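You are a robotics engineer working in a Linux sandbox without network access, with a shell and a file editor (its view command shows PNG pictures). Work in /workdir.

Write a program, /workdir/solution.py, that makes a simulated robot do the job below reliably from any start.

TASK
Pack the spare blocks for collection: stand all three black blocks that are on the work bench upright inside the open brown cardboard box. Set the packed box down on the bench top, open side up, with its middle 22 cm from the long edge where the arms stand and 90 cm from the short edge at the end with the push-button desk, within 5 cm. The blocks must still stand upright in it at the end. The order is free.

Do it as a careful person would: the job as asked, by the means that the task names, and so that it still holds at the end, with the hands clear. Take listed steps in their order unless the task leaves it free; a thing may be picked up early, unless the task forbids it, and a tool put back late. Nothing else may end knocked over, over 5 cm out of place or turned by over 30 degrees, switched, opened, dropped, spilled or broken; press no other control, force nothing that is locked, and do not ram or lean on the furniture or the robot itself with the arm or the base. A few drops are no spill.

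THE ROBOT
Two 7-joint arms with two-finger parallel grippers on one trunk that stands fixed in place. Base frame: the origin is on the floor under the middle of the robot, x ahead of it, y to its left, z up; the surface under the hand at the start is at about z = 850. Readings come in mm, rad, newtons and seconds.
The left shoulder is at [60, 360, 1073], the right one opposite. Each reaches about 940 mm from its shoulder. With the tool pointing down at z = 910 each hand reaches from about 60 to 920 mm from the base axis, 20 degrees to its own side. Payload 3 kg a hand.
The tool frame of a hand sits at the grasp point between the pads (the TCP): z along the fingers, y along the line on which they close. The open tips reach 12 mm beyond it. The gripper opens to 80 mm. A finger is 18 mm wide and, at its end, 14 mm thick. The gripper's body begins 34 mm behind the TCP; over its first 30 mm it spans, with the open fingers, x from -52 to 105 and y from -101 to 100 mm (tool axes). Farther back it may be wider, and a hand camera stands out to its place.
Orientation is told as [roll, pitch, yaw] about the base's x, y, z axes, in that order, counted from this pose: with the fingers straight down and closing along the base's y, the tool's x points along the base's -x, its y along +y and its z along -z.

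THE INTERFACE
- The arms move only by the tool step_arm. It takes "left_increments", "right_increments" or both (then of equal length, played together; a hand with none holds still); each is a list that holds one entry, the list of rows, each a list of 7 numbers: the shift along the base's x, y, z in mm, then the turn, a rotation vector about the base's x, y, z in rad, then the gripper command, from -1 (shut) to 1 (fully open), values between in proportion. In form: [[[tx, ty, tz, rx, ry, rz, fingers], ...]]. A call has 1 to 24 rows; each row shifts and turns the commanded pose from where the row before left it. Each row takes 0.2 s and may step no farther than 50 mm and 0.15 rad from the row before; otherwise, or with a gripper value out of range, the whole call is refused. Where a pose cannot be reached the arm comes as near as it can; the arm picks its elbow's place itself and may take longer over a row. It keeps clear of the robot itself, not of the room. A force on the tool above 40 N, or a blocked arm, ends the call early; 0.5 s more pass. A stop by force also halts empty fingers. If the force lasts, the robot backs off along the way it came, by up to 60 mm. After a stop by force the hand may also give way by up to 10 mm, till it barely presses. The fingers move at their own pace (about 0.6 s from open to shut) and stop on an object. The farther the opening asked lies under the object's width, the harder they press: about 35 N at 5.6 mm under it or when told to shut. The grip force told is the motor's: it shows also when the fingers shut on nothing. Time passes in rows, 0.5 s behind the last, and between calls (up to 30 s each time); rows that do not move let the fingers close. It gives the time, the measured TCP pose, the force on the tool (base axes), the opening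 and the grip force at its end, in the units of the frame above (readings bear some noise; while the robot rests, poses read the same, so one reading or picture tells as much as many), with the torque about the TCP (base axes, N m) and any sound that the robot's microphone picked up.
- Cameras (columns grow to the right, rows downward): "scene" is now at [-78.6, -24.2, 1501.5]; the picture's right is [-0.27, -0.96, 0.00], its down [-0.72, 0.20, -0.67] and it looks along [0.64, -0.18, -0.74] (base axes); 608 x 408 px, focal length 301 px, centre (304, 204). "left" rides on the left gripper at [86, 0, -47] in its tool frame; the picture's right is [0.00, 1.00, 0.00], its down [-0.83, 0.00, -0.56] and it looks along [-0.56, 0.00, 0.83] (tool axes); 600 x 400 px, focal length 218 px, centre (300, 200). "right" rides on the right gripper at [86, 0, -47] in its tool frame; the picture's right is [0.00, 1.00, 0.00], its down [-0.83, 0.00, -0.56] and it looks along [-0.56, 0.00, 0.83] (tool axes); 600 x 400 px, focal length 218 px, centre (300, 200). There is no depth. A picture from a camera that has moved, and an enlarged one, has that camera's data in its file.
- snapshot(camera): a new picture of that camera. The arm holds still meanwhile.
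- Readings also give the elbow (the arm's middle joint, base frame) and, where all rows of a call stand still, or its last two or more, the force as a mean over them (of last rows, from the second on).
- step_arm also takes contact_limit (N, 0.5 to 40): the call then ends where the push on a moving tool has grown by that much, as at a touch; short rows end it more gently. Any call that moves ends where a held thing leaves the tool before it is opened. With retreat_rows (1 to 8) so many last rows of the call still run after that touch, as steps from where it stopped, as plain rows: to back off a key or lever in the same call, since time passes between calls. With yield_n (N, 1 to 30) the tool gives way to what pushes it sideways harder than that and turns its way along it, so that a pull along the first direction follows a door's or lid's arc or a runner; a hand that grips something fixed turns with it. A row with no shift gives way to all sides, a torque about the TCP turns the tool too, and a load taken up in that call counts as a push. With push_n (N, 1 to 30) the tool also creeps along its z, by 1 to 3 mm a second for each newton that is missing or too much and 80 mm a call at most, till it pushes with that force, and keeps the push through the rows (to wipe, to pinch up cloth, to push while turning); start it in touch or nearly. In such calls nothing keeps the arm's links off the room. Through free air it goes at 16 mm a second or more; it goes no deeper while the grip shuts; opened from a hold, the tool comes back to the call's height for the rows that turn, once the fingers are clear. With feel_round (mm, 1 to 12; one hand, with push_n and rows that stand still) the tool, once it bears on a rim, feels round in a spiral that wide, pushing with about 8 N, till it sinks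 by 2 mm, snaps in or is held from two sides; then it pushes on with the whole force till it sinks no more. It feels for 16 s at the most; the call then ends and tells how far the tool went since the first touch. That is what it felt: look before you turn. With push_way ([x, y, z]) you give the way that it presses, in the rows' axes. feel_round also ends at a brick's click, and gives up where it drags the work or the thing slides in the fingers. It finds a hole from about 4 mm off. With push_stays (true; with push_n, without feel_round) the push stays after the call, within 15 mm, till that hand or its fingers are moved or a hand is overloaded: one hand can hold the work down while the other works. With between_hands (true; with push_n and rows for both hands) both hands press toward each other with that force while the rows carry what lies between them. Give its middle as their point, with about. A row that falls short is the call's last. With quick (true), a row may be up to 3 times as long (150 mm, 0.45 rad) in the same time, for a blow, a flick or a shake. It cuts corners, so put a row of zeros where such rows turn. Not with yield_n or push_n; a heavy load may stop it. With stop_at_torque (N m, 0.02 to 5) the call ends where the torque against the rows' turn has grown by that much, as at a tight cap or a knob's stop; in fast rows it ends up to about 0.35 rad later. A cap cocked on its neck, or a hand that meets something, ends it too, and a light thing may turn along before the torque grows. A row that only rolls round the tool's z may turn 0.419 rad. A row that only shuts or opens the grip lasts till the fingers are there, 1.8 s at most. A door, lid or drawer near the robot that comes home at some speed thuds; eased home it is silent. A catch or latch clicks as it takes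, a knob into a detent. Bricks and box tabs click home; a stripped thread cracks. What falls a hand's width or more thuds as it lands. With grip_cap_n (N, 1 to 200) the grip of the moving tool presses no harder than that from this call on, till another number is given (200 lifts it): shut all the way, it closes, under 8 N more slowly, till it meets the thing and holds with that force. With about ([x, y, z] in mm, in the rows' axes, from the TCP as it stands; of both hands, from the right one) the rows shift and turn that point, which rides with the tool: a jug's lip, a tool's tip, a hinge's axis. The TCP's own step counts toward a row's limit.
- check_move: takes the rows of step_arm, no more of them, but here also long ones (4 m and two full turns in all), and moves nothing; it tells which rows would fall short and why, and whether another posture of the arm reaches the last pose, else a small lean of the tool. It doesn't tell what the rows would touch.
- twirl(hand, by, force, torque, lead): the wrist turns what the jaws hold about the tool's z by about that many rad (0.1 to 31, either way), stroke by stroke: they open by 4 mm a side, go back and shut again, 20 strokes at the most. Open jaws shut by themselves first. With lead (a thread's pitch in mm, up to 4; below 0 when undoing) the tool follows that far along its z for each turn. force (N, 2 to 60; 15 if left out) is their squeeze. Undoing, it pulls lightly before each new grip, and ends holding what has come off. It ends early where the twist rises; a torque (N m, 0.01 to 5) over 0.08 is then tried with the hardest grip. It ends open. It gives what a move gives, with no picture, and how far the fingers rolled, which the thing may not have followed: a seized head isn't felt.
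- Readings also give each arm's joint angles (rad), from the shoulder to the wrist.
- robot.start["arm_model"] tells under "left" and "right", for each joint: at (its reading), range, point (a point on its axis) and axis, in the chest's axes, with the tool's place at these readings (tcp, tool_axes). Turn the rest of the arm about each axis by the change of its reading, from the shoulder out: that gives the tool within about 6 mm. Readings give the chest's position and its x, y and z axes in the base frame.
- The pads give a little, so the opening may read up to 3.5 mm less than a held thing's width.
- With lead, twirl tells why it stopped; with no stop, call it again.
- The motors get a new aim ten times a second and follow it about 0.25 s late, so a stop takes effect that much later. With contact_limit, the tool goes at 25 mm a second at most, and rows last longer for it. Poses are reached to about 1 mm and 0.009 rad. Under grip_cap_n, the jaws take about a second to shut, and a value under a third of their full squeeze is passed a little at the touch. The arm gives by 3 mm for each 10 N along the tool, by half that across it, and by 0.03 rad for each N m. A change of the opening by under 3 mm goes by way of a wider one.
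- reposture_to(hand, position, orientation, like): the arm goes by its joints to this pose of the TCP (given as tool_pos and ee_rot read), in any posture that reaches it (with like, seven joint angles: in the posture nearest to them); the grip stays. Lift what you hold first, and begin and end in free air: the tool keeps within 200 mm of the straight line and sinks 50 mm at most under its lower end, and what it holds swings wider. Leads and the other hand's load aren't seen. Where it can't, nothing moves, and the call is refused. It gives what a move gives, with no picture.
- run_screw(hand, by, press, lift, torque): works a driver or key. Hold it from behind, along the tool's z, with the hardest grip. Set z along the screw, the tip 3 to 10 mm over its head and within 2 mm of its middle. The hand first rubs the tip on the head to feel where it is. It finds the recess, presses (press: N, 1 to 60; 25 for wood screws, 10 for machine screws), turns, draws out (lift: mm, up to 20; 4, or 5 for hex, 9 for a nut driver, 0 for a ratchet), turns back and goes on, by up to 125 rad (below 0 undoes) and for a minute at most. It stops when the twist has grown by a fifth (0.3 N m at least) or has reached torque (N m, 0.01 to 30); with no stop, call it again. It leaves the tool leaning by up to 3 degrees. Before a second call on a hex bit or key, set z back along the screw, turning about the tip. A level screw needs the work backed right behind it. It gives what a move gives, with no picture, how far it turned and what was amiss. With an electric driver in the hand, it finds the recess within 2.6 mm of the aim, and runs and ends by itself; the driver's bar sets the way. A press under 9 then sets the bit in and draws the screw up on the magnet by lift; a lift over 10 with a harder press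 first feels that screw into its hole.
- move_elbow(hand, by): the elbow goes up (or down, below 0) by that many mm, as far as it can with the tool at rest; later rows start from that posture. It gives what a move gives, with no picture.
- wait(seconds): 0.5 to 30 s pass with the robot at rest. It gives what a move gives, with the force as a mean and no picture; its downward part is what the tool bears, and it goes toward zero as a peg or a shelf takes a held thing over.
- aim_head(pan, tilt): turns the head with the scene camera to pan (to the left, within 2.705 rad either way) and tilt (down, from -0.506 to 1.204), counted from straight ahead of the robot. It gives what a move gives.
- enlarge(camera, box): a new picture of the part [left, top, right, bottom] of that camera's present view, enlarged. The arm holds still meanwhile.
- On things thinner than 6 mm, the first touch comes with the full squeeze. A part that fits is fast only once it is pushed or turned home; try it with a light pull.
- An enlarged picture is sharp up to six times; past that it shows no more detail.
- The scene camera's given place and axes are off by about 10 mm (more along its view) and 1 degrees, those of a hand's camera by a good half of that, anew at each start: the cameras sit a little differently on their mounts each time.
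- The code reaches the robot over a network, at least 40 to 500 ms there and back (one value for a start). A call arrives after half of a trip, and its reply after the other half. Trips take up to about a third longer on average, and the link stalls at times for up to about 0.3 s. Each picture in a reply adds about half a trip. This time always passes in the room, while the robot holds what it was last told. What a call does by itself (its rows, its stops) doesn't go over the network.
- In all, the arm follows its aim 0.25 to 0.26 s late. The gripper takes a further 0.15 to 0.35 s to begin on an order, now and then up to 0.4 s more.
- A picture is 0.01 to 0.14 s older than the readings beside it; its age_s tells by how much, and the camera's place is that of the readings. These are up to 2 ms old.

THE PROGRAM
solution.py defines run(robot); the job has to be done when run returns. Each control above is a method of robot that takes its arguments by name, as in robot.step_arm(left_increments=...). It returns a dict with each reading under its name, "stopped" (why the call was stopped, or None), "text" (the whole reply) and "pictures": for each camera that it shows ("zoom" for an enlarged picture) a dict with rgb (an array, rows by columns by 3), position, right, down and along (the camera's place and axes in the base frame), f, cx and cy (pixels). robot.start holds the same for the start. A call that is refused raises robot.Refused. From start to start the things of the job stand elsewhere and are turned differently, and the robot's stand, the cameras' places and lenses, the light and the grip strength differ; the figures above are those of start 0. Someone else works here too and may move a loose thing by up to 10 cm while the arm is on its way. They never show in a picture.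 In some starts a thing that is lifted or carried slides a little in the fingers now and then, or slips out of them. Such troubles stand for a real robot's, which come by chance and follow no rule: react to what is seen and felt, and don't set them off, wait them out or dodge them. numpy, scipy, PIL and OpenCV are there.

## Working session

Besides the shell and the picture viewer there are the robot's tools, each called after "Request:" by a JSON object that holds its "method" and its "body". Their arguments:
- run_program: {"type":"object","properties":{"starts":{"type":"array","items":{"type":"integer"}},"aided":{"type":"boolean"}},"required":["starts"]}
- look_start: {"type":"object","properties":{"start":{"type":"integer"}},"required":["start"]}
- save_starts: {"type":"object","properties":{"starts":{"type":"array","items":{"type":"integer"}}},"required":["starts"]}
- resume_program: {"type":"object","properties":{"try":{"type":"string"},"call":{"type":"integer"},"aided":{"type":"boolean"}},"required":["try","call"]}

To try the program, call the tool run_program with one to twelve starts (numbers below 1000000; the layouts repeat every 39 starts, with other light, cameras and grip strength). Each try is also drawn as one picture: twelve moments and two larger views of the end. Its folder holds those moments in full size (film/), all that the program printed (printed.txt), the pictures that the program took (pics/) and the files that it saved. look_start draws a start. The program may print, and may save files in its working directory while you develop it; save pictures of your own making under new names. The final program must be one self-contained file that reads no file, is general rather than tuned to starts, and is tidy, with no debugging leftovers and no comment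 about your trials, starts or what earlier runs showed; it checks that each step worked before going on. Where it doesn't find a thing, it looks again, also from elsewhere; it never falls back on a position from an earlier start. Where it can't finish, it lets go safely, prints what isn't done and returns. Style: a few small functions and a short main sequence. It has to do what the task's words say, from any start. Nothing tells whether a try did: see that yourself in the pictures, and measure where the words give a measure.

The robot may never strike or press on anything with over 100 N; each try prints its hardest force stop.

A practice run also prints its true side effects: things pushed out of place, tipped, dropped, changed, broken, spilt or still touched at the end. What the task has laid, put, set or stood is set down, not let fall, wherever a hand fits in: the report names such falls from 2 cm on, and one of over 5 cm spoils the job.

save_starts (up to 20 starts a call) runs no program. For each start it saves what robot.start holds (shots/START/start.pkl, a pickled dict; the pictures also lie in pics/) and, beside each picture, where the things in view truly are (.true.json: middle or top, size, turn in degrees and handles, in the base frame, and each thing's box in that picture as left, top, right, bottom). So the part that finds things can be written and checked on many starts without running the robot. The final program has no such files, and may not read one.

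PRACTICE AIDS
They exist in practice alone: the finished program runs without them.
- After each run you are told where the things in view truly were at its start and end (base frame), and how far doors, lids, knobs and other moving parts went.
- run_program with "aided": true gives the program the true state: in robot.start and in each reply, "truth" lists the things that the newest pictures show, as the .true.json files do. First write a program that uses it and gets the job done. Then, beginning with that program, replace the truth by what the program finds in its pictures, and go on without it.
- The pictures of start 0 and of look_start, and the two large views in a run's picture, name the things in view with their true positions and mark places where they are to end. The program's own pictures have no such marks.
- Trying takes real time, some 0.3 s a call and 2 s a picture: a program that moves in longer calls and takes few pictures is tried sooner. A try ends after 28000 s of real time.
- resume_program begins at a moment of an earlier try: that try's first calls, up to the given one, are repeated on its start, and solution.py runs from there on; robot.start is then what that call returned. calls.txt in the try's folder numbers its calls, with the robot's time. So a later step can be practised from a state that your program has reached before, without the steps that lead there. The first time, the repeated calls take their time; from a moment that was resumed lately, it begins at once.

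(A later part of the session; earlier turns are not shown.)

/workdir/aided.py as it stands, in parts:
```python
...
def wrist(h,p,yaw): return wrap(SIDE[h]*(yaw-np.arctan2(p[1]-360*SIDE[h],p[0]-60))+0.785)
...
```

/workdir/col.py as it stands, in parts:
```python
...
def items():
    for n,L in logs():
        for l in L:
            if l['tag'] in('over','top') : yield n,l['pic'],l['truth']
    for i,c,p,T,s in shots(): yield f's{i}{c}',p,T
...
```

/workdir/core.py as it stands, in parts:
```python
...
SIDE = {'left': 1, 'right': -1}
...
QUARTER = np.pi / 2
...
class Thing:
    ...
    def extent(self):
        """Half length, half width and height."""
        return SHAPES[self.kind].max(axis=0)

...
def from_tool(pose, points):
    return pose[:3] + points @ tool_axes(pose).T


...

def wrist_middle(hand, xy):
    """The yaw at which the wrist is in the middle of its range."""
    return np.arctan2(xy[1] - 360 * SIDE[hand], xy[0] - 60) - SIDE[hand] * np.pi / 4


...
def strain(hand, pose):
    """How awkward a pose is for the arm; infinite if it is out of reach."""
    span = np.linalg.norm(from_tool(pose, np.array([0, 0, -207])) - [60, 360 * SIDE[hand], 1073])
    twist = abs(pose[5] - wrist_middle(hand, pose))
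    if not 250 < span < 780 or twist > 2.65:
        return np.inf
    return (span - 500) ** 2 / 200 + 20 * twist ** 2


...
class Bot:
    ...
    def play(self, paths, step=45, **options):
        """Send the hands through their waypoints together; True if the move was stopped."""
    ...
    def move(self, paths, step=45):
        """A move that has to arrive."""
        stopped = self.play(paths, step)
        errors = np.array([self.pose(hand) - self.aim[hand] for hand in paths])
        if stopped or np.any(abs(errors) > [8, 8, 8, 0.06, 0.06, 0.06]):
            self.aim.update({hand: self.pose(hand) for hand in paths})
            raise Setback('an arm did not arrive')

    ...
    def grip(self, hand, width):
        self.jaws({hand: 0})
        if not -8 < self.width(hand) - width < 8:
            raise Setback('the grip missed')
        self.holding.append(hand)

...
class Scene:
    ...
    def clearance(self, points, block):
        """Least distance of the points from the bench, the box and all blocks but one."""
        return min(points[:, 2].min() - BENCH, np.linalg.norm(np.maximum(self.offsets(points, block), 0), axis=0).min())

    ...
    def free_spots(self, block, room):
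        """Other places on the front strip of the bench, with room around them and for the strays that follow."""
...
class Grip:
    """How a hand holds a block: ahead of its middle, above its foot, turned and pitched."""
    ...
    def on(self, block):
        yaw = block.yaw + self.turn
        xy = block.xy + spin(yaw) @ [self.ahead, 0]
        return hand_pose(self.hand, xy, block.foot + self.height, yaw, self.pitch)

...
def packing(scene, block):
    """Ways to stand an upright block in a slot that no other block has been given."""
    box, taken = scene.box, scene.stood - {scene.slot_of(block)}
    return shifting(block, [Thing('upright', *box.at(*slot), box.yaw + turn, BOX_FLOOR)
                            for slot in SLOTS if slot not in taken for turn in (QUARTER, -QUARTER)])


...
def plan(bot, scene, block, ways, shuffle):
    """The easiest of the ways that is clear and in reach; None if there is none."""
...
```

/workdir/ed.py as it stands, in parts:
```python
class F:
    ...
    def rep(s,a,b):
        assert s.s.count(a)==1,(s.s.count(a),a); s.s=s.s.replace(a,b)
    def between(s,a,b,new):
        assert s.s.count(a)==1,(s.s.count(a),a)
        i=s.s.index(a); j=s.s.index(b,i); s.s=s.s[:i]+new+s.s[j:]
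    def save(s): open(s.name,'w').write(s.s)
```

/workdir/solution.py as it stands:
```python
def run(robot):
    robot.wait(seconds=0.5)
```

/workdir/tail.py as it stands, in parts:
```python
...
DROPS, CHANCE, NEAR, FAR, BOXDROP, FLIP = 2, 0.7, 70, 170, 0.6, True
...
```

```bash
cd /workdir && sed -n 680,1020p core.py; cat tail.py; cat ed.py; cat lg.sh
```

```text
    target: Thing = field(compare=False)
    end: np.ndarray = field(compare=False)
    path: list = field(compare=False, default=None)


def shifting(block, targets):
    """Ways to move the block, as it is, to a target: (grip, grip at the target, target)."""
    upright = block.kind == 'upright'
    turns = np.arange(0, 4, 1 if upright else 2) * QUARTER
    for hand, turn, pitch in itertools.product(SIDE, turns, (0, 0.35, -0.35)):
        depth = 14 if block.kind == 'flat' else 18 if pitch else 23
        for ahead in (0,) if upright or pitch else (0, 22, -22):
            grip = Grip(hand, ahead, block.extent[2] - depth, turn, pitch)
            yield from ((grip, grip, target) for target in targets)


def raising(scene, block):
    """Ways to turn a block's top end upward where it is, by swinging the hand through a quarter turn."""
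    ahead, up, kind, turn = {'flat': (25, 3, 'upright', QUARTER), 'on edge': (25, 20, 'upright', 0),
                             'upside down': (20, 25, 'on edge', 0)}[block.kind]
    target = Thing(kind, block.x, block.y, block.yaw + turn)
    for hand in SIDE:
        yield (Grip(hand, ahead, block.extent[2] / 2 + up, 0, QUARTER / 2),
               Grip(hand, -up, target.extent[2] / 2 + ahead, -turn, -QUARTER / 2), target)


def packing(scene, block):
    """Ways to stand an upright block in a slot that no other block has been given."""
    box, taken = scene.box, scene.stood - {scene.slot_of(block)}
    return shifting(block, [Thing('upright', *box.at(*slot), box.yaw + turn, BOX_FLOOR)
                            for slot in SLOTS if slot not in taken for turn in (QUARTER, -QUARTER)])


def parking(scene, block):
    """Ways to move a block to a free spot; a lying one is laid with its top end away from the box."""
    if block.kind == 'upright':
        return shifting(block, [Thing('upright', *spot, yaw) for spot in scene.free_spots(block, 130)
                                for yaw in (0, np.pi)])
    return shifting(block, [Thing(block.kind, *spot, np.sign(spot[1] - scene.box.y) * np.pi / 3)
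                            for spot in scene.free_spots(block, 230)])


def route(scene, move):
    """The lowest path on which the hand and the block pass everything, and its price."""
    def swept(first, last):
        return np.vstack([from_tool(pose, points) for pose in np.linspace(first, last, 12)])

    def leg(first, last):
        passing = swept(first, last)
        side, above = scene.offsets(passing, block)
        lift = np.max(28 - above[side < margin], initial=block.foot + 20 - passing[:, 2].min())
        brink = max(scene.corner[0] + 110 - first[0], 0)
        price = lift * (1 + np.linalg.norm((last - first)[:2]) / 100 + brink / 20)
        return price, [at_height(pose, pose[2] + lift) for pose in (first, last)]

    block, start, end = move.block, move.grip.on(move.block), move.end
    load = (block.place(lattice(*zip(block.extent * [-1, -1, 0], block.extent))) - start[:3]) @ tool_axes(start)
    points = np.vstack([hand_points(40), load])
    side, above = scene.offsets(np.vstack([from_tool(pose, points) for pose in (start, end)]), block)
    margin = max(np.min(0.8 * side[above < 0], initial=14), 2)
    if block.boxed or move.target.boxed or block.kind != move.target.kind:
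        return leg(start, end)
    # The back of the bench holds other things, so a block goes sideways along the front strip.
    options = [leg(start, end)] if block.x < scene.corner[0] + 240 else []
    for lane in scene.corner[0] + np.array([110, 225]):
        stops = [start, np.r_[lane, start[1:]], np.r_[lane, end[1:]], end]
        prices, paths = zip(*map(leg, stops, stops[1:]))
        options.append((sum(prices), sum(paths, [])))
    return min(options, key=lambda option: option[0])


def plan(bot, scene, block, ways, shuffle):
    """The easiest of the ways that is clear and in reach; None if there is none."""
    @cache
    def effort(grip):
        pose = grip.on(block)
        room = scene.clearance(from_tool(pose, hand_points(OPEN)), block)
        if room < 3:
            return np.inf
        return (strain(grip.hand, pose) + 600 * abs(grip.pitch) + 8 * grip.width(block) + 3 * abs(grip.ahead)
                + 60 * max(14 - room, 0) + shuffle * np.random.rand())

    queue, refused = [], []
    for grip, last_grip, target in ways:
        if effort(grip) < np.inf:
            start, end = grip.on(block), last_grip.on(target)
            cost = effort(grip) + strain(grip.hand, end) + np.linalg.norm((end - start) * [1, 1, 0, 0, 0, 100])
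            heapq.heappush(queue, Move(cost, block, grip, target, end))
    while queue and queue[0].cost < np.inf:
        move = heapq.heappop(queue)
        grip, start, end = move.grip, move.grip.on(block), move.end
        if refused.count(grip) > 2:
            continue
        if not move.path:
            points = from_tool(end, hand_points(min(grip.width(block) + 10, OPEN)))
            if scene.clearance(np.vstack([points, move.target.outline() + [0, 0, 9]]), block) > 4:
                price, path = route(scene, move)
                heapq.heappush(queue, replace(move, cost=move.cost + price, path=path))
        elif bot.can_reach(grip.hand, [at_height(start, TRAVEL), start, *move.path, end, at_height(end, TRAVEL)]):
            return move
        else:
            refused.append(grip)
    return None


def slides(scene, block):
    """Shifts that would give a hemmed-in block more room, with their prices."""
    if block.boxed:
        return [(200 * (1 - part), part * (scene.box.xy - block.xy)) for part in (1, 0.6, 0.3)]
    things, options = [scene.box] + scene.others(block), []
    for length, angle in itertools.product((50, 100), np.arange(12) * np.pi / 6):
        slide = spin(angle) @ [length, 0]
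        ahead = block.x + slide[0] - scene.corner[0]
        gaps = np.min([thing.gap(np.linspace(block.xy, block.xy + slide, 4)) for thing in things], axis=0)
        if gaps.min() > min(gaps[0] - 5, 60):
            options.append((4 * max(ahead - 220, 0) - 3 * min(ahead, 180, gaps[-1]), slide))
    return sorted(options, key=lambda option: option[0])[:6]


def drag_plan(bot, scene, block, shuffle):
    """Where a fingertip can press on a block, and how it slides the block along; None if it cannot."""
    options = [(price + shuffle * np.random.rand(), slide) for price, slide in slides(scene, block)]
    presses = []
    for hand, (u, v, _), eighth, pitch, finger in itertools.product(
            SIDE, corners((-1, 0, 1), (-1, 0, 1), (0,)) * (block.extent - 9), range(8), (0, -0.3, -0.5), (0, 47, -47)):
        yaw, opening = scene.box.yaw + eighth * np.pi / 4, OPEN if finger else 0
        start = hand_pose(hand, block.at(u, v) + spin(yaw) @ [0, finger], block.foot + block.extent[2] + 13, yaw, pitch)
        room = scene.clearance(from_tool(start, hand_points(opening)), block)
        cost = strain(hand, start) / 4 + np.hypot(u, v) + 100 * abs(pitch) + abs(finger) + 15 * max(10 - room, 0)
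        cost += shuffle * np.random.rand()
        if room > 3 and cost < np.inf:
            presses += [(cost + price, hand, opening, start, np.r_[slide, 0, 0, 0, 0]) for price, slide in options]
    for _, hand, opening, start, slide in sorted(presses, key=lambda press: press[0]):
        if (scene.clearance(from_tool(start + slide, hand_points(opening)), block) > 3 and bot.can_reach(
                hand, [at_height(start, TRAVEL), start, start + slide, at_height(start + slide, TRAVEL)])):
            return hand, opening, start, slide
    return None


# ---------------------------------------------------------------- actions

def take(bot, scene, block, grip):
    """Go down to the block, looking again on the way, and grip it."""
    hand, others = grip.hand, scene.others(block)
    bot.go_above({hand: grip.on(block)})
    for z in (1050, block.foot + block.extent[2] + 32):
        pose = at_height(grip.on(block), z)
        if bot.feel({hand: pose}) if z < 1050 else bot.move({hand: [pose]}):
            raise Setback('the hand met something')
        layers = without(block_layers([bot.look(hand)], scene.box, block.boxed), others)
        seen = fit(layers, block, inertia=1)
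        if match(layers, seen) < 0.2 or np.linalg.norm(seen.xy - block.xy) > 20:
            raise Setback('the block has been moved')
        block = seen
    bot.move({hand: [at_height(grip.on(block), z)]}, step=10)
    if bot.feel({hand: grip.on(block)}):
        raise Setback('the hand met something')
    bot.grip(hand, grip.width(block))


def lower(bot, hand, pose, boxed):
    """Lower the held block by feel; True if it came to rest at the height of the pose."""
    slow = pose[2] + (115 if boxed else 25)
    if bot.aim[hand][2] > slow:
        bot.move({hand: [at_height(pose, slow)]}, step=25)
    return bot.feel({hand: at_height(pose, pose[2] - 10)}, force=4) and bot.pose(hand)[2] < pose[2] + 22


def box_offset(bot, box, hands, loads=()):
    """How far the box stands from where it was seen before."""
    layers = without(box_layers([bot.look(hand) for hand in hands]), loads)
    return np.linalg.norm(fit(layers, box, inertia=3).xy - box.xy)


def transfer(bot, scene, move):
    """Carry a block to its target, or back to where it was if it cannot be set down there."""
    hand, block, target = move.grip.hand, move.block, move.target
    take(bot, scene, block, move.grip)
    scene.stood.discard(scene.slot_of(block))
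    start = bot.aim[hand]
    path = [at_height(start, move.path[0][2])] + move.path[1:]
    bot.move({hand: path}, step=40)
    load = replace(target, foot=path[-1][2] - move.end[2] + target.foot)
    box_moved = target.boxed and not block.boxed and box_offset(bot, scene.box, [hand], [load]) > 18
    if box_moved or not lower(bot, hand, move.end, target.boxed):
        bot.move({hand: path[::-1]}, step=40)
        lower(bot, hand, start, block.boxed)
        bot.let_go([hand])
        raise Setback('the place for the block was not free')
    bot.let_go([hand])
    scene.stood.update({scene.slot_of(target)} - {None})


def drag(bot, scene, blocks, shuffle):
    """Press on one of the blocks with the fingertips and slide it to where it has more room."""
    for block in blocks:
        if way := drag_plan(bot, scene, block, shuffle):
            break
    else:
        raise Setback('no hand can get at a block')
    hand, opening, start, slide = way
    bot.go_above({hand: start})
    bot.jaws({hand: opening})
    touched = bot.feel({hand: at_height(start, block.foot + 35)})
    if not touched or bot.aim[hand][2] > block.foot + 135:
        raise Setback('the fingers did not land on the block')
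    press = {'step': 6, 'push_n': 8, 'push_way': [0, 0, -1]}
    bot.play({hand: [bot.aim[hand]]}, **press)
    bot.play({hand: [bot.aim[hand] + slide]}, contact_limit=16, **press)
    bot.let_go([hand])


def carry_box(bot, scene, way):
    """Carry the box along the way: by one long wall if it is empty, else by both short walls."""
    def poses(holds, box, z):
        return {hand: hand_pose(hand, box.at(u, v), z, box.yaw + turn) for hand, u, v, turn in holds}

    def effort(holds):
        return max(strain(*item) for box in way for item in poses(holds, box, 1040).items())

    empty = not any(block.boxed for block in scene.blocks)
    options = [[('left', 157, 0, -QUARTER), ('right', -157, 0, -QUARTER)]]
    if empty:
        options = [[(hand, u, v, turn)] for hand, u, v, turn in itertools.product(SIDE, (0,), (117, -117), (0, np.pi))]
    holds = min(options, key=effort)
    hands = [hold[0] for hold in holds]
    bot.go_above(poses(holds, way[0], TRAVEL))
    if box_offset(bot, way[0], hands) > 18:
        raise Setback('the box has been moved')
    if bot.feel(poses(holds, way[0], 985)):
        raise Setback('a hand met the box')
    for hand in hands:
        bot.grip(hand, 14)
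    steps = [poses(holds, box, 1012 if empty else 1000) for box in way]
    bot.move({hand: [steps[0][hand]] for hand in hands}, step=8)
    bot.move({hand: [step[hand] for step in steps[1:]] for hand in hands}, step=20)
    bot.feel(poses(holds, way[-1], 978))
    bot.let_go(hands)


# ---------------------------------------------------------------- the job

def wishes(scene):
    """What would bring the job on, most useful first: a kind of move, and the blocks that it is for."""
    inside = [block for block in scene.blocks if block.boxed]
    fallen = [block for block in inside if scene.slot_of(block) not in scene.stood]
    outside = [block for block in scene.blocks if not block.boxed]
    stray = scene.strays()
    lying = [block for block in outside if block.kind != 'upright']
    if fallen:
        return [(packing, [block for block in fallen if block.kind == 'upright']), (parking, fallen), (parking, inside)]
    if len(scene.packing_way()) > 1:
        return [(parking, stray)]
    ready = [block for block in outside if block not in lying + stray]
    return [(packing, ready), (raising, [block for block in lying if block not in stray]), (parking, lying + stray),
            (packing, [block for block in inside if ready and scene.askew(block) > 10])]


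def best_move(bot, scene, shuffle):
    """The easiest move of the most useful kind that can be made; None if there is none."""
    for kind, blocks in wishes(scene):
        moves = [move for block in blocks if (move := plan(bot, scene, block, kind(scene, block), shuffle))]
        if moves:
            return min(moves)
    return None


def pack_and_deliver(bot):
    """Look and act until the packed box stands at its place; return the number of blocks in it."""
    goal = bot.corner + FROM_CORNER
    stood, delivered, misses, drags = set(), False, 0, 0
    for _ in range(80):
        try:
            scene = replace(survey(bot, thorough=misses > 1), stood=stood)
            stood &= {scene.slot_of(block) for block in scene.blocks}
            packed = len(stood) == len(scene.blocks)
            if packed and delivered and np.linalg.norm(scene.box.xy - goal) < 20:
                return len(stood)
            wanted, delivered = [block for _, blocks in wishes(scene) for block in blocks], False
            if packed or not wanted:
                carry_box(bot, scene, scene.box_way(goal) if packed else scene.packing_way())
                delivered = packed
            elif misses % 3 < 2 and (move := best_move(bot, scene, 300 * misses)):
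                transfer(bot, scene, move)
                drags = 0
            else:
                drags += 1
                drag(bot, scene, wanted, 60 * (drags - 1))
            misses = 0
        except Setback as setback:
            print(f'Looking again: {setback}.')
            bot.withdraw()
            misses += not isinstance(setback, Slip)
            if misses > 8:
                break
    raise Lost('the blocks are not all packed, or the box is not at its place')


def run(robot):
    bot = Bot(robot)
    try:
        calibrate(bot)
        count = pack_and_deliver(bot)
        print('Done.' if count == 3 else f'Not done: only {count} of the three blocks were found and packed.')
    except (Lost, robot.Refused) as reason:
        bot.withdraw()
        print(f'Not done: {reason}.')


# ================================================================ practice harness
import pickle, time
np.set_printoptions(suppress=True, precision=1, linewidth=200)
Thing.__repr__ = lambda s: f'<{s.kind} {s.x:.0f} {s.y:.0f} {np.degrees(s.yaw):.0f}{" in" if s.boxed else ""}>'
Grip.__repr__ = lambda s: f'[{s.hand} a{s.ahead} h{s.height:.0f} t{np.degrees(s.turn):.0f} p{s.pitch:.2f}]'
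LIMIT = 28
DEV = dict(log=[], truth=[], bot=None)
_picture = Bot.picture
def picture(self, hand):
    r = self.robot.snapshot(camera=hand); p = r['pictures'][hand]; DEV['truth'] = r.get('truth', []); DEV['bot'] = self
    if 'truth' in r:
        DEV['log'].append(dict(cam=hand, pic=dict(p, rgb=cv2.imencode('.png', p['rgb'])[1]), truth=r['truth'], pose=self.pose(hand), width=self.width(hand), t=self.state['time_s'], tag=DEV.get('tag')))
    return p
Bot.picture = picture
def traced(name, show):
    f = globals()[name]
    def g(*a, **k):
        old = DEV.get('tag'); DEV['tag'] = name
        show(*a, **k)
        try: return f(*a, **k)
        finally: DEV['tag'] = old
    globals()[name] = g
def now(): return f"{DEV['bot'].state['time_s']:.0f}s #{len(DEV['log'])}"
_survey = survey
def survey(bot, thorough):
    DEV['n'] = DEV.get('n', 0) + 1
    if DEV['n'] > LIMIT: raise Lost('practice limit')
    DEV['tag'] = 'survey'; n = len(DEV['log']); t0 = time.process_time(); scene = _survey(bot, thorough); T = {}
    for l in DEV['log'][n:]:
        for t in l['truth']:
            if t['name'] == 'black block' and not any(k != 'box' and np.linalg.norm(np.subtract(k, t['centre'])) < 10 for k in T): T[tuple(t['centre'])] = t
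            if t['name'] == 'open cardboard box': T.setdefault('box', t)
            if t['name'] == 'ship carton': T['box'] = dict(t, centre=t['top'])
    out = []
    if 'box' in T:
        t = T.pop('box'); out.append(f"box {scene.box.xy - t['centre'][:2]} {np.degrees(wrap(scene.box.yaw - np.radians(t['yaw']), np.pi)):.1f}")
    for t in T.values():
        b = min(scene.blocks, key=lambda b: np.linalg.norm(b.xy - t['centre'][:2]), default=None)
        h = t['foot_top_z'][1] - t['foot_top_z'][0]
        kind = 'upright' if t['tilt'] < 4 else 'flat' if abs(t['tilt'] - 90) < 4 and h < 42 else 'on edge' if abs(t['tilt'] - 90) < 4 and abs(h - 72) < 4 else 'ODD'
        if b is None or np.linalg.norm(b.xy - t['centre'][:2]) > 8 or kind != b.kind or abs(b.foot - t['foot_top_z'][0]) > 3:
            out.append(f"WRONG {kind} {t['centre']} yaw {t['yaw']} tilt {t['tilt']} z {t['foot_top_z']}")
        else: out.append(f"{b.xy - t['centre'][:2]} {np.degrees(wrap(b.yaw - np.radians(t['yaw']), QUARTER)):.0f}")
    print(now(), 'SURVEY', scene.box, scene.blocks, '|', '; '.join(out), f'cpu {time.process_time() - t0:.1f}')
    DEV['cpu'] = time.process_time()
    return scene
traced('transfer', lambda bot, scene, m: print(now(), '  MOVE', m.block, m.grip, '->', m.target, 'lifts', [round(p[2] - m.end[2]) for p in m.path[::2]], 'lane', round(m.path[1][0] - scene.corner[0]), f'cpu {time.process_time() - DEV["cpu"]:.1f}'))
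_drag_plan = drag_plan
def drag_plan(bot, scene, block, shuffle):
    r = _drag_plan(bot, scene, block, shuffle); print(now(), '  DRAG', block, r and (*r[:3], r[3][:2]), f'cpu {time.process_time() - DEV["cpu"]:.1f}'); return r
traced('carry_box', lambda bot, scene, way: print(now(), '  BOX', way[0], way[-1]))
traced('take', lambda *a: None)
traced('box_offset', lambda *a: None)
_withdraw = Bot.withdraw
def withdraw(self):
    print(now(), '  at', [(self.pose(h), self.width(h)) for h in SIDE if self.pose(h)[2] < 1200], (self.state['stopped'] or '')[:90]); _withdraw(self)
Bot.withdraw = withdraw
_calibrate = calibrate
def calibrate(bot):
    DEV['tag'] = 'cal'; _calibrate(bot)
    be = [t for l in DEV['log'] for t in l['truth'] if t['name'] == 'work bench']
    print(now(), 'CAL', [(np.degrees(c.turn).round(2).tolist(), c.shift) for c in bot.cameras.values()], bot.corner, 'goal error', be and bot.corner + FROM_CORNER - np.array(be[0]['top'][:2]) + 200)
_run = run
def run(robot):
    try: _run(robot)
    finally:
        b = DEV['bot']; print(now(), 'END cpu', round(time.process_time())); print(' ' * 3000 + '.')
        if DEV['log']: pickle.dump(dict(log=DEV['log'], cameras={h: vars(c) for h, c in b.cameras.items()}, corner=b.corner), open('log.pkl', 'wb'))
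DROPS, CHANCE, NEAR, FAR, BOXDROP, FLIP = 2, 0.7, 70, 170, 0.6, True
_transfer, _move = transfer, Bot.move
def transfer(bot, scene, m):
    DEV['drop'] = m.target.boxed and not m.block.boxed and DEV.get('drops', 0) < DROPS and np.random.rand() < CHANCE
    try: _transfer(bot, scene, m)
    finally: DEV['drop'] = False
def move(self, paths, step=45):
    if DEV.get('drop') and self.holding:
        (hand, (a, b)), = paths.items(); n = np.linalg.norm((b - a)[:2]); d = np.random.uniform(NEAR, FAR)
        DEV['drops'] = DEV.get('drops', 0) + 1; at = lambda s: b + (a - b) * np.clip(s / n, 0, 1)
        self.play({hand: [a, at(d + 60)]}, 40); self.holding = []; self.opening[hand] = 70
        self.play({hand: [at(d - 60), at(d - 60) + [0, 0, 1, 0, 0, 0]]}, 40); print(now(), f'  INJECTED {d:.0f}'); raise Slip('injected')
    if DEV.get('tag') == 'carry_box' and step == 20 and np.random.rand() < BOXDROP and DEV.get('bd', 0) < 2:
        DEV['bd'] = DEV.get('bd', 0) + 1; n = np.random.randint(1, 6); self.play({h: p[:n] for h, p in paths.items()}, 20)
        hand = np.random.choice(list(paths)); self.holding.remove(hand); self.opening[hand] = 50
        self.play({h: p[n:n + 2] for h, p in paths.items()}, 20); self.opening[hand] = 0; self.play({h: [self.aim[h] + [0, 0, 0.1, 0, 0, 0]] for h in paths})
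        print(now(), '  INJECTED box', hand, n); raise Slip('injected')
    _move(self, paths, step)
Bot.move = move
_top = top_end_first
def top_end_first(views, block):
    b = _top(views, block)
    return replace(b, yaw=b.yaw + np.pi) if FLIP and b.kind in ('flat', 'on edge') and not DEV.get('flipped') else b
_transfer2 = transfer
def transfer(bot, scene, m):
    _transfer2(bot, scene, m)
    if m.block.kind != m.target.kind: DEV['flipped'] = True
class F:
    def __init__(s,name): s.name=name; s.s=open(name).read()
    def rep(s,a,b):
        assert s.s.count(a)==1,(s.s.count(a),a); s.s=s.s.replace(a,b)
    def between(s,a,b,new):
        assert s.s.count(a)==1,(s.s.count(a),a)
        i=s.s.index(a); j=s.s.index(b,i); s.s=s.s[:i]+new+s.s[j:]
    def save(s): open(s.name,'w').write(s.s)
#!/bin/bash
for r in "$@"; do echo == $r; grep -v '^ *\.$' runs/$r/printed.txt | sed -e 's/stopped in row \([0-9]*\) (\([a-z]*\) hand): /r\1 /; s/; the commanded.*//; s/array//g; s/  */ /g; s/cpu [0-9.]*$//' | awk '/SURVEY/ && !/WRONG/ {sub(/\|.*/,"")} {print}' | cut -c1-${W:-230}; done
```

```bash
cd /workdir && cp core.py core_v3.py && cat > /tmp/e.py <<'EOF'
from ed import F
f = F('core.py')
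f.rep('''def wrist_middle(hand, xy):''', '''def wrist(pose):
    return from_tool(pose, np.array([0, 0, -207]))


def wrist_middle(hand, xy):''')
f.rep('''np.linalg.norm(from_tool(pose, np.array([0, 0, -207])) - [60''', '''np.linalg.norm(wrist(pose) - [60''')
f.between('''    for hand in SIDE:
        yield (Grip(hand, ahead, block.extent[2] / 2 + up''', '''def packing(scene''', '''    for hand in SIDE:
        first = Grip(hand, ahead, block.extent[2] / 2 + up, 0, QUARTER / 2)
        last = Grip(hand, -up, target.extent[2] / 2 + ahead, -turn, -QUARTER / 2)
        wrists = np.array([wrist(first.on(block)), wrist(last.on(target))])
        if scene.clearance(wrists, block) > 125 and max(block.x, wrists[0, 0]) < scene.corner[0] + 230:
            yield first, last, target


''')
f.rep('scene.free_spots(block, 230)', 'scene.free_spots(block, 245)')
f.between('''    if block.boxed or move.target.boxed or block.kind != move.target.kind:''', '''def plan(bot''', '''    options = [list(map(leg, stops, stops[1:])) for stops in courses(scene, move)]
    prices, paths = zip(*min(options, key=lambda legs: sum(price for price, _ in legs)))
    return sum(prices), sum(paths, [])


''')
f.rep('''def route(scene, move):''', '''def courses(scene, move):
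    """The chains of poses by which a move may go. The back of the bench holds other things."""
    block, target, edge = move.block, move.target, scene.corner[0]
    start, end = move.grip.on(block), move.end
    if block.boxed and target.boxed or block.kind != target.kind:
        return [[start, end]]
    if block.boxed or target.boxed:
        x, y, z = (end if block.boxed else start)[:3]
        beside_box = np.r_[min(x, edge + 180), scene.box.y + 300 * np.sign(y - scene.box.y), z, end[3:]]
        return [[start, end], [start, beside_box, end]]
    lanes = [[start, np.r_[x, start[1:]], np.r_[x, end[1:]], end] for x in (edge + 110, edge + 225)]
    return lanes + [[start, end]] * bool(block.x < edge + 240)


def route(scene, move):''')
f.save()
f = F('tail.py')
f.rep("DROPS, CHANCE, NEAR, FAR, BOXDROP, FLIP = 2, 0.7, 70, 170, 0.6, True", "DROPS, CHANCE, NEAR, FAR, BOXDROP, FLIP = 0, 0.7, 70, 170, 0, False")
f.rep("(hand, (a, b)), = paths.items(); n", "(hand, P), = paths.items(); a, b = P[-2:]; self.play({hand: P[:-1]}, 40); n")
f.save()
EOF
python /tmp/e.py && cat simplan.py && OMP_NUM_THREADS=1 timeout 550 python simplan.py 0 1 2 3 4 5 6 7 8 9 2>&1 | tail -90
```

```text
# offline: play the planner on the true layouts with a fake reach check
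import json,glob,sys
from rep import *
class B:
    def can_reach(s,hand,path): return all(strain(hand,p)<np.inf for p in path)
def layout(s):
    T={}
    for f in glob.glob(f'shots/{s}/**/*.true.json',recursive=True):
        J=json.load(open(f)); J=J if isinstance(J,list) else [v for v in J.values() if isinstance(v,list)][0]
        for t in J: T[t['name'],tuple(t.get('centre',t.get('top',[0])))]=t
    be=[t for (k,_),t in T.items() if k=='work bench']
    if not be: return
    c=np.array(be[0]['top'][:2])-[420,1100]
    bl=[Thing('upright',*p[:2],np.radians(t['yaw'])) for (k,p),t in T.items() if k=='black block' and p[0]-c[0]<800]
    bx=[Thing('box',*p[:2],QUARTER+wrap(np.radians(t['yaw'])-QUARTER,np.pi)) for (k,p),t in T.items() if k=='open cardboard box']
    return Scene(bx[0],bl,c,set())
if __name__=='__main__':
  for s in map(int,sys.argv[1:]):
    sc=layout(s)
    if not sc: continue
    line=f'{s}:'
    for _ in range(12):
        t0=time.process_time(); done=False
        for kind,blocks in wishes(sc):
            ms=[plan(B(),sc,b,kind(sc,b),0) for b in blocks]
            if any(ms):
                m=min(filter(None,ms)); sc.blocks=sc.others(m.block)+[m.target]; sc.stood|={sc.slot_of(m.target)}-{None}
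                line+=f" {kind.__name__[:4]}{(m.block.xy-sc.corner).round()}>{(m.target.xy-sc.corner).round()}{[round(p[2]-m.end[2]) for p in m.path[::2]]}L{m.path[1][0]-sc.corner[0]:.0f}{'P' if m.grip.pitch else ''}{'W' if m.grip.width(m.block)>50 else ''} {time.process_time()-t0:.1f}s" if kind is parking else f" pack{'P' if m.grip.pitch else ''}{'W' if m.grip.width(m.block)>50 else ''}"; done=True; break
            elif blocks: line+=' STUCK'
        if not done:
            if len(sc.stood)==3: break
            sc.box=sc.packing_way()[-1]; line+=' BOX'
    print(line.replace('. ',',').replace(' .','').replace('.]',']'),flush=True)
0: park[  87,1167]>[ 180,1405][20]L180 12.5s park[ 45,946]>[ 180,1230][20]L180 0.3s BOX pack pack pack
1: park[216,843]>[180,565][20]L180 4.5s park[ 139,1075]>[ 180,1405][20]L180 6.2s park[ 42,997]>[ 150,1195][20]L150 0.5s BOX pack pack pack
2: park[ 127,1020]>[ 180,1230][20]L180 1.2s park[165,685]>[180,425][20]L180 1.1s park[ 31,786]>[180,565][20]L180 0.2s BOX pack pack pack
3: park[109,990]>[180,565][20]L180 0.9s park[  38,1195]>[ 180,1405][20]L180 1.1s park[264,909]>[ 180,1230][20, 20, 20]L225 0.2s BOX pack pack pack
4: park[ 56,959]>[ 180,1230][20]L180 3.2s park[137,748]>[180,460][124]L180 2.5s BOX pack pack pack
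5: park[159,752]>[180,565][20]L180 0.5s park[194,983]>[ 150,1230][20]L150 0.4s BOX pack pack pack
8: park[ 218,1151]>[ 180,1230][20]L180 2.8s park[149,645]>[180,390][20]L180 10.5s park[ 64,868]>[150,600][20]L150 0.4s BOX pack pack pack
9: park[ 220,1018]>[ 180,1405][20]L180 2.2s park[ 60,961]>[ 150,1230][20]L150 0.9s park[ 44,654]>[180,565][20]L180 0.6s BOX pack pack pack
```

```bash
cd /workdir && cat core.py tail.py > solution.py
```

```text
(no output)
```

Request:
{"method": "run_program", "body": {"starts": [8,9,10,11], "aided": true}}

```text
start 8: the program ran to its end; ended at 373 s after 212 calls; force stops 0; side effects: none; picture: runs/025_start8/film.png
truly, at the start (base frame, mm): black block middle [458.0, 201.0, 898.0], turned 146.0 degrees; black block middle [304.0, -82.0, 898.0], turned -3.0 degrees; black block middle [389.0, -305.0, 898.0], turned -179.0 degrees; open cardboard box middle [749.0, -66.0, 930.0], turned 35.0 degrees; work bench top [660.0, 150.0, 850.0], turned -90.0 degrees; pivot bush middle [602.0, -392.0, 863.0], turned -90.0 degrees; pivot bush middle [598.0, -422.0, 863.0], turned -70.0 degrees; pivot bush middle [628.0, -408.0, 863.0], turned -50.0 degrees; pivot bush middle [627.0, -453.0, 864.0], turned -76.0 degrees; pivot bush middle [672.0, -384.0, 864.0], turned -131.0 degrees; parts bin middle [660.0, -420.0, 885.0], turned -90.0 degrees; pivot bush middle [674.0, -439.0, 864.0], turned 34.0 degrees; plug gauge middle [615.0, 385.0, 856.0], turned -78.0 degrees; line start button middle [675.0, -575.0, 943.0], slid to -0.0 (shut 0.0, open 4.0)
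truly, at the end (base frame, mm): black block middle [421.0, -50.0, 904.0], turned 179.0 degrees; ship carton top [462.0, -50.0, 856.0], turned 90.0 degrees; black block middle [505.0, -88.0, 904.0], turned -1.0 degrees; black block middle [507.0, -14.0, 904.0], turned 180.0 degrees; open cardboard box middle [465.0, -48.0, 930.0], turned 90.0 degrees; work bench top [660.0, 150.0, 850.0], turned -90.0 degrees; plug gauge middle [615.0, 385.0, 856.0], turned -78.0 degrees
truly, parts that move: line start button slides from 0 (shut) to 4 (open) mm: -0 at the start, -0 to -0 on the way, -0 at the end; stop button slides from 0 (shut) to 4 (open) mm: -0 at the start, -0 to -0 on the way, -0 at the end; parts scale tare button slides from 0 (shut) to 2 (open) mm: -0 at the start, -0 to -0 on the way, -0 at the end; reset button slides from 0 (shut) to 4 (open) mm: -0 at the start, -0 to -0 on the way, -0 at the end; emergency stop button slides from 0 (shut) to 7 (open) mm: 0 at the start, 0 to 0 on the way, 0 at the end; near belt button slides from 0 (shut) to 4 (open) mm: -0 at the start, -0 to -0 on the way, -0 at the end; far belt button slides from 0 (shut) to 4 (open) mm: -0 at the start, -0 to -0 on the way, -0 at the end
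                                                                                                                                                                                                                                                                                                                                                                                                                                                                                                                                                                                                                                                                                                                                                                                                                                                                                                                                                                                                                                                                                                                                                                                                                                                                                                                                                                                                                                                                                                                                                                                                                                                                                                                                                                                                                                                                                                                                                                                                                                                                                                                                                                                                                                                                                                                                                                                                                                                                                                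                                                                                                  .

start 9: the program ran to its end; ended at 606 s after 306 calls; force stops 0; side effects: none; picture: runs/025_start9/film.png
truly, at the start (base frame, mm): black block middle [510.0, 68.0, 898.0], turned -119.0 degrees; black block middle [350.0, 11.0, 898.0], turned -147.0 degrees; black block middle [334.0, -296.0, 898.0], turned -18.0 degrees; open cardboard box middle [787.0, -62.0, 930.0], turned 60.0 degrees; work bench top [710.0, 150.0, 850.0], turned -90.0 degrees; pivot bush middle [652.0, -392.0, 863.0], turned -90.0 degrees; pivot bush middle [648.0, -422.0, 863.0], turned -70.0 degrees; pivot bush middle [678.0, -408.0, 863.0], turned -50.0 degrees; plug gauge middle [626.0, 315.0, 856.0], turned -78.0 degrees; pivot bush middle [722.0, -385.0, 864.0], turned -131.0 degrees; parts bin middle [710.0, -420.0, 885.0], turned -90.0 degrees; pivot bush middle [677.0, -453.0, 864.0], turned -76.0 degrees; pivot bush middle [724.0, -440.0, 864.0], turned 34.0 degrees; line start button middle [725.0, -575.0, 943.0], slid to -0.0 (shut 0.0, open 4.0)
truly, at the end (base frame, mm): black block middle [553.0, -9.0, 904.0], turned 0.0 degrees; black block middle [474.0, -45.0, 904.0], turned -180.0 degrees; black block middle [552.0, -80.0, 904.0], turned -1.0 degrees; open cardboard box middle [513.0, -44.0, 930.0], turned 90.0 degrees; work bench top [710.0, 150.0, 850.0], turned -90.0 degrees; plug gauge middle [626.0, 315.0, 856.0], turned -78.0 degrees
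truly, parts that move: line start button slides from 0 (shut) to 4 (open) mm: -0 at the start, -0 to -0 on the way, -0 at the end; parts scale tare button slides from 0 (shut) to 2 (open) mm: -0 at the start, -0 to -0 on the way, -0 at the end; stop button slides from 0 (shut) to 4 (open) mm: -0 at the start, -0 to -0 on the way, -0 at the end; reset button slides from 0 (shut) to 4 (open) mm: -0 at the start, -0 to -0 on the way, -0 at the end; emergency stop button slides from 0 (shut) to 7 (open) mm: 0 at the start, 0 to 0 on the way, 0 at the end; top bench drawer slides from 0 (shut) to 420 (open) mm: 0 at the start, 0 to 0 on the way, 0 at the end; far belt button slides from 0 (shut) to 4 (open) mm: -0 at the start, -0 to -0 on the way, -0 at the end; middle bench drawer slides from 0 (shut) to 420 (open) mm: 0 at the start, 0 to 0 on the way, 0 at the end
                                                                                                                                                                                                                                                                                                                                                                                                                                                                                                                                                                                                                                                                                                                                                                                                                                                                                                                                                                                                                                                                                                                                                                                                                                                                                                                                                                                                                                                                                                                                                                                   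                                                                                                                                                                                                                                                                                                                                                                                                                                                                                                                                                                                                                                                                                                                                                                                                                                                                                                                                                                                                               .

start 10: the program ran to its end; ended at 412 s after 212 calls; force stops 0; side effects: none; picture: runs/025_start10/film.png
truly, at the start (base frame, mm): black block middle [340.0, 199.0, 898.0], turned 72.0 degrees; black block middle [418.0, 91.0, 898.0], turned 171.0 degrees; black block middle [430.0, -165.0, 898.0], turned -122.0 degrees; open cardboard box middle [679.0, 59.0, 930.0], turned -108.0 degrees; work bench top [710.0, 200.0, 850.0], turned -90.0 degrees; plug gauge middle [626.0, 383.0, 856.0], turned -78.0 degrees; pivot bush middle [652.0, -342.0, 863.0], turned -90.0 degrees; pivot bush middle [722.0, -335.0, 864.0], turned -131.0 degrees; pivot bush middle [678.0, -358.0, 863.0], turned -50.0 degrees; parts bin middle [710.0, -370.0, 885.0], turned -90.0 degrees; pivot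 bush middle [648.0, -372.0, 863.0], turned -70.0 degrees; pivot bush middle [724.0, -390.0, 864.0], turned 34.0 degrees; pivot bush middle [677.0, -403.0, 864.0], turned -76.0 degrees; cap screw middle [871.0, -358.0, 859.0], turned 20.0 degrees; line start button middle [725.0, -525.0, 943.0], slid to -0.0 (shut 0.0, open 4.0); cap screw middle [886.0, -369.0, 859.0], turned -158.0 degrees
truly, at the end (base frame, mm): black block middle [556.0, 36.0, 904.0], turned 180.0 degrees; ship carton top [512.0, 2.0, 856.0], turned -90.0 degrees; black block middle [471.0, -1.0, 904.0], turned 0.0 degrees; black block middle [558.0, -37.0, 904.0], turned 180.0 degrees; open cardboard box middle [509.0, 0.0, 930.0], turned -90.0 degrees; pivot bush middle [652.0, -342.0, 863.0], turned -90.0 degrees; pivot bush middle [648.0, -372.0, 863.0], turned -70.0 degrees; pivot bush middle [678.0, -358.0, 863.0], turned -50.0 degrees; pivot bush middle [677.0, -403.0, 864.0], turned -76.0 degrees; parts bin middle [710.0, -370.0, 885.0], turned -90.0 degrees; pivot bush middle [722.0, -335.0, 864.0], turned -131.0 degrees; line start button middle [725.0, -525.0, 943.0], slid to -0.0 (shut 0.0, open 4.0); pivot bush middle [724.0, -390.0, 864.0], turned 34.0 degrees; far belt button middle [815.0, -525.0, 943.0], slid to -0.0 (shut 0.0, open 4.0)
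truly, parts that move: line start button slides from 0 (shut) to 4 (open) mm: -0 at the start, -0 to -0 on the way, -0 at the end; stop button slides from 0 (shut) to 4 (open) mm: -0 at the start, -0 to -0 on the way, -0 at the end; parts scale tare button slides from 0 (shut) to 2 (open) mm: -0 at the start, -0 to -0 on the way, -0 at the end; reset button slides from 0 (shut) to 4 (open) mm: -0 at the start, -0 to -0 on the way, -0 at the end; emergency stop button slides from 0 (shut) to 7 (open) mm: 0 at the start, 0 to 0 on the way, 0 at the end; far belt button slides from 0 (shut) to 4 (open) mm: -0 at the start, -0 to -0 on the way, -0 at the end; near belt button slides from 0 (shut) to 4 (open) mm: -0 at the start, -0 to -0 on the way, -0 at the end; top bench drawer slides from 0 (shut) to 420 (open) mm: 0 at the start, 0 to 0 on the way, 0 at the end
                                                                                                                                                                                                                                                                                                                                                                                                                                                                                                                                                                                                                                                                                                                                                                                                                                                                                                                                                                                                                                                                                                                                                                                                                                                                                                                                                                                                                                                                                                                                                                                    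                                                                                                                                                                                                                                                                                                                                                                                                                                                                                                                                                                                                                                                                                                                                                                                                                                                                                                                                                                                                              .

start 11: the program ran to its end; ended at 352 s after 212 calls; force stops 0; side effects: none; picture: runs/025_start11/film.png
truly, at the start (base frame, mm): black block middle [373.0, 209.0, 898.0], turned -106.0 degrees; black block middle [394.0, 77.0, 898.0], turned -45.0 degrees; black block middle [412.0, -130.0, 898.0], turned 100.0 degrees; open cardboard box middle [794.0, 38.0, 930.0], turned 123.0 degrees; plug gauge middle [607.0, 385.0, 856.0], turned -78.0 degrees; pivot bush middle [702.0, -392.0, 863.0], turned -90.0 degrees; pivot bush middle [698.0, -422.0, 863.0], turned -70.0 degrees; pivot bush middle [728.0, -408.0, 863.0], turned -50.0 degrees; pivot bush middle [772.0, -384.0, 864.0], turned -131.0 degrees; parts bin middle [760.0, -420.0, 885.0], turned -90.0 degrees;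 pivot bush middle [727.0, -453.0, 864.0], turned -76.0 degrees; pivot bush middle [774.0, -439.0, 864.0], turned 34.0 degrees; parts scale tare button middle [694.0, 585.0, 869.0], slid to -0.0 (shut 0.0, open 2.0); line start button middle [775.0, -575.0, 943.0], slid to -0.0 (shut 0.0, open 4.0)
truly, at the end (base frame, mm): black block middle [522.0, -47.0, 904.0], turned -180.0 degrees; ship carton top [562.0, -47.0, 856.0], turned 90.0 degrees; black block middle [609.0, -10.0, 904.0], turned 0.0 degrees; black block middle [604.0, -80.0, 904.0], turned 0.0 degrees; open cardboard box middle [565.0, -45.0, 930.0], turned 90.0 degrees; work bench top [760.0, 150.0, 850.0], turned -90.0 degrees; plug gauge middle [607.0, 385.0, 856.0], turned -78.0 degrees
truly, parts that move: parts scale tare button slides from 0 (shut) to 2 (open) mm: -0 at the start, -0 to -0 on the way, -0 at the end; line start button slides from 0 (shut) to 4 (open) mm: -0 at the start, -0 to -0 on the way, -0 at the end; stop button slides from 0 (shut) to 4 (open) mm: -0 at the start, -0 to -0 on the way, -0 at the end; reset button slides from 0 (shut) to 4 (open) mm: -0 at the start, -0 to -0 on the way, -0 at the end; top bench drawer slides from 0 (shut) to 420 (open) mm: 0 at the start, 0 to 0 on the way, 0 at the end; far belt button slides from 0 (shut) to 4 (open) mm: -0 at the start, -0 to -0 on the way, -0 at the end
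                                                                                                                                                                                                                                                                                                                                                                                                                                                                                                                                                                                                                                                                                                                                                                                                                                                                                                                                                                                                                                                                                                                                                                                                                                                                                                                                                                                                                                                                                                                                                                                                                                                                                                                                                                                                                                                                                                                                                                                                                                                                                                                                                                                                                                                                                                                                                                                                                                                                                                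                                                                                                  .
```

```bash
cd /workdir && W=220 ./lg.sh 025_start9 025_start10; cp core.py solution.py
```

```text
== 025_start9
12s #8 CAL [([-0.47, 0.01, -0.13], ([-6.5, -1.7, 2.1])), ([-0.1, -0.21, 0.15], ([3.2, 5.5, 0.5]))] [ 292. -946.] goal error [2. 4.]
26s #13 SURVEY <box 787 -61 60> [<upright 351 12 36>, <upright 510 68 62>, <upright 333 -295 160>] 
26s #13 MOVE <upright 510 68 62> [left a0 h73 t180 p0.00] -> <upright 472 459 180> lifts [20] lane 180 
74s #20 SURVEY <box 786 -61 60> [<upright 480 436 1>, <upright 352 12 215>, <upright 333 -296 -21>] 
74s #20 MOVE <upright 352 12 215> [left a0 h73 t0 p0.00] -> <upright 442 284 180> lifts [20] lane 150 
124s #27 SURVEY <box 787 -61 60> [<upright 428 284 5>, <upright 479 436 0>, <upright 333 -295 -20>] 
124s #27 MOVE <upright 333 -295 -20> [right a0 h73 t0 p0.00] -> <upright 472 -381 0> lifts [20] lane 180 
168s #34 SURVEY <box 786 -61 60> [<upright 471 -380 -2>, <upright 429 284 5>, <upright 481 436 2>] 
168s #34 BOX <box 786 -61 60> <box 580 -46 90>
210s #40 SURVEY <box 582 -48 90> [<upright 428 284 3>, <upright 474 -380 177>, <upright 483 436 180>] 
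210s #40 MOVE <upright 474 -380 177> [right a0 h73 t180 p0.00] -> <upright 626 -85 180 in> lifts [14, 179] lane 180 
264s #48 SURVEY <box 582 -48 90> [<upright 428 285 3>, <upright 484 436 180>, <upright 626 -84 -0 in>] 
264s #48 MOVE <upright 428 285 3> [left a0 h73 t180 p0.00] -> <upright 538 -48 -0 in> lifts [14, 180] lane 136 
Looking again: the load slipped.
294s #50 at [(([ 499.5, 56.3, 1113.2, -0. , -0. , -3.2]), 0.0)] r13 the held thing left the tool
315s #55 SURVEY <box 582 -48 90> [<upright 483 437 181>, <upright 451 200 -2>, <upright 626 -83 -1 in>] 
315s #55 MOVE <upright 483 437 181> [left a0 h73 t180 p0.00] -> <upright 626 -12 180 in> lifts [57, 179] lane 180 
Looking again: the load slipped.
340s #57 at [(([474.3, 277.1, 985.7, 0. , -0. , -0. ]), 0.1)] r8 the held thing left the tool
357s #62 SURVEY <box 582 -48 90> [<upright 451 201 179>, <flat 492 481 99>, <upright 625 -83 0 in>] 
357s #62 MOVE <flat 492 481 99> [left a25 h21 t0 p0.79] -> <upright 492 481 189> lifts [-12] lane 200 
408s #69 SURVEY <box 582 -48 90> [<upright 493 484 10>, <upright 451 201 179>, <upright 625 -83 179 in>] 
408s #69 MOVE <upright 493 484 10> [left a0 h73 t0 p0.00] -> <upright 626 -12 -0 in> lifts [57, 179] lane 180 
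462s #77 SURVEY <box 582 -48 90> [<upright 451 201 -1>, <upright 626 -82 180 in>, <upright 627 -12 2 in>] 
462s #77 MOVE <upright 451 201 -1> [left a0 h73 t270 p0.00] -> <upright 472 284 0> lifts [20] lane 180 
505s #84 SURVEY <box 582 -48 90> [<upright 474 290 185>, <upright 623 -82 -4 in>, <upright 625 -12 3 in>] 
505s #84 MOVE <upright 474 290 185> [left a0 h73 t0 p0.00] -> <upright 538 -48 180 in> lifts [14, 180] lane 180 
563s #92 SURVEY <box 582 -48 90> [<upright 548 -48 179 in>, <upright 623 -14 6 in>, <upright 620 -81 173 in>] 
563s #92 BOX <box 582 -48 90> <box 512 -46 90>
605s #99 SURVEY <box 511 -45 90> [<upright 478 -44 0 in>, <upright 551 -11 187 in>, <upright 551 -77 176 in>] 
Done.
605s #99 END 
== 025_start10
12s #8 CAL [([-0.01, 0.49, -0.19], ([-2.6, -0.5, 4.5])), ([-0.08, 0.29, 0.16], ([-6.9, -1.5, -1.2]))] [ 292. -898.] goal error [2. 2.]
26s #13 SURVEY <box 683 60 72> [<upright 432 -166 240>, <upright 419 90 168>, <upright 340 198 75>] 
26s #13 MOVE <upright 432 -166 240> [right a0 h73 t180 p0.00] -> <upright 472 -333 180> lifts [20] lane 180 
73s #20 SURVEY <box 682 60 72> [<upright 470 -333 -2>, <upright 419 90 -14>, <upright 340 200 76>] 
73s #20 MOVE <upright 419 90 -14> [left a0 h73 t0 p0.00] -> <upright 442 507 0> lifts [20] lane 150 
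118s #27 SURVEY <box 682 60 72> [<upright 470 -333 -3>, <upright 440 506 188>, <upright 340 198 75>] 
118s #27 MOVE <upright 340 198 75> [left a0 h73 t180 p0.00] -> <upright 442 332 180> lifts [20] lane 150 
165s #34 SURVEY <box 683 60 72> [<upright 469 -333 -0>, <upright 438 331 2>, <upright 440 506 5>] 
165s #34 BOX <box 683 60 72> <box 580 2 90>
205s #40 SURVEY <box 585 -0 90> [<upright 471 -334 177>, <upright 438 332 2>, <upright 443 508 7>] 
205s #40 MOVE <upright 471 -334 177> [right a0 h73 t180 p0.00] -> <upright 629 -36 180 in> lifts [14, 179] lane 179 
258s #48 SURVEY <box 585 -0 90> [<upright 438 332 2>, <upright 442 508 8>, <upright 636 -38 179 in>] 
258s #48 MOVE <upright 438 332 2> [left a0 h73 t0 p0.00] -> <upright 629 36 -0 in> lifts [14, 179] lane 146 
310s #56 SURVEY <box 585 -0 90> [<upright 442 508 8>, <upright 634 -35 -1 in>, <upright 634 34 179 in>] 
310s #56 MOVE <upright 442 508 8> [left a0 h73 t0 p0.00] -> <upright 541 -0 180 in> lifts [14, 180] lane 150 
372s #64 SURVEY <box 585 -0 90> [<upright 547 -2 1 in>, <upright 628 32 6 in>, <upright 632 -36 178 in>] 
372s #64 BOX <box 585 -0 90> <box 512 2 90>
412s #71 SURVEY <box 513 1 90> [<upright 474 -0 1 in>, <upright 561 -34 180 in>, <upright 557 35 2 in>] 
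Done.
412s #71 END 
```

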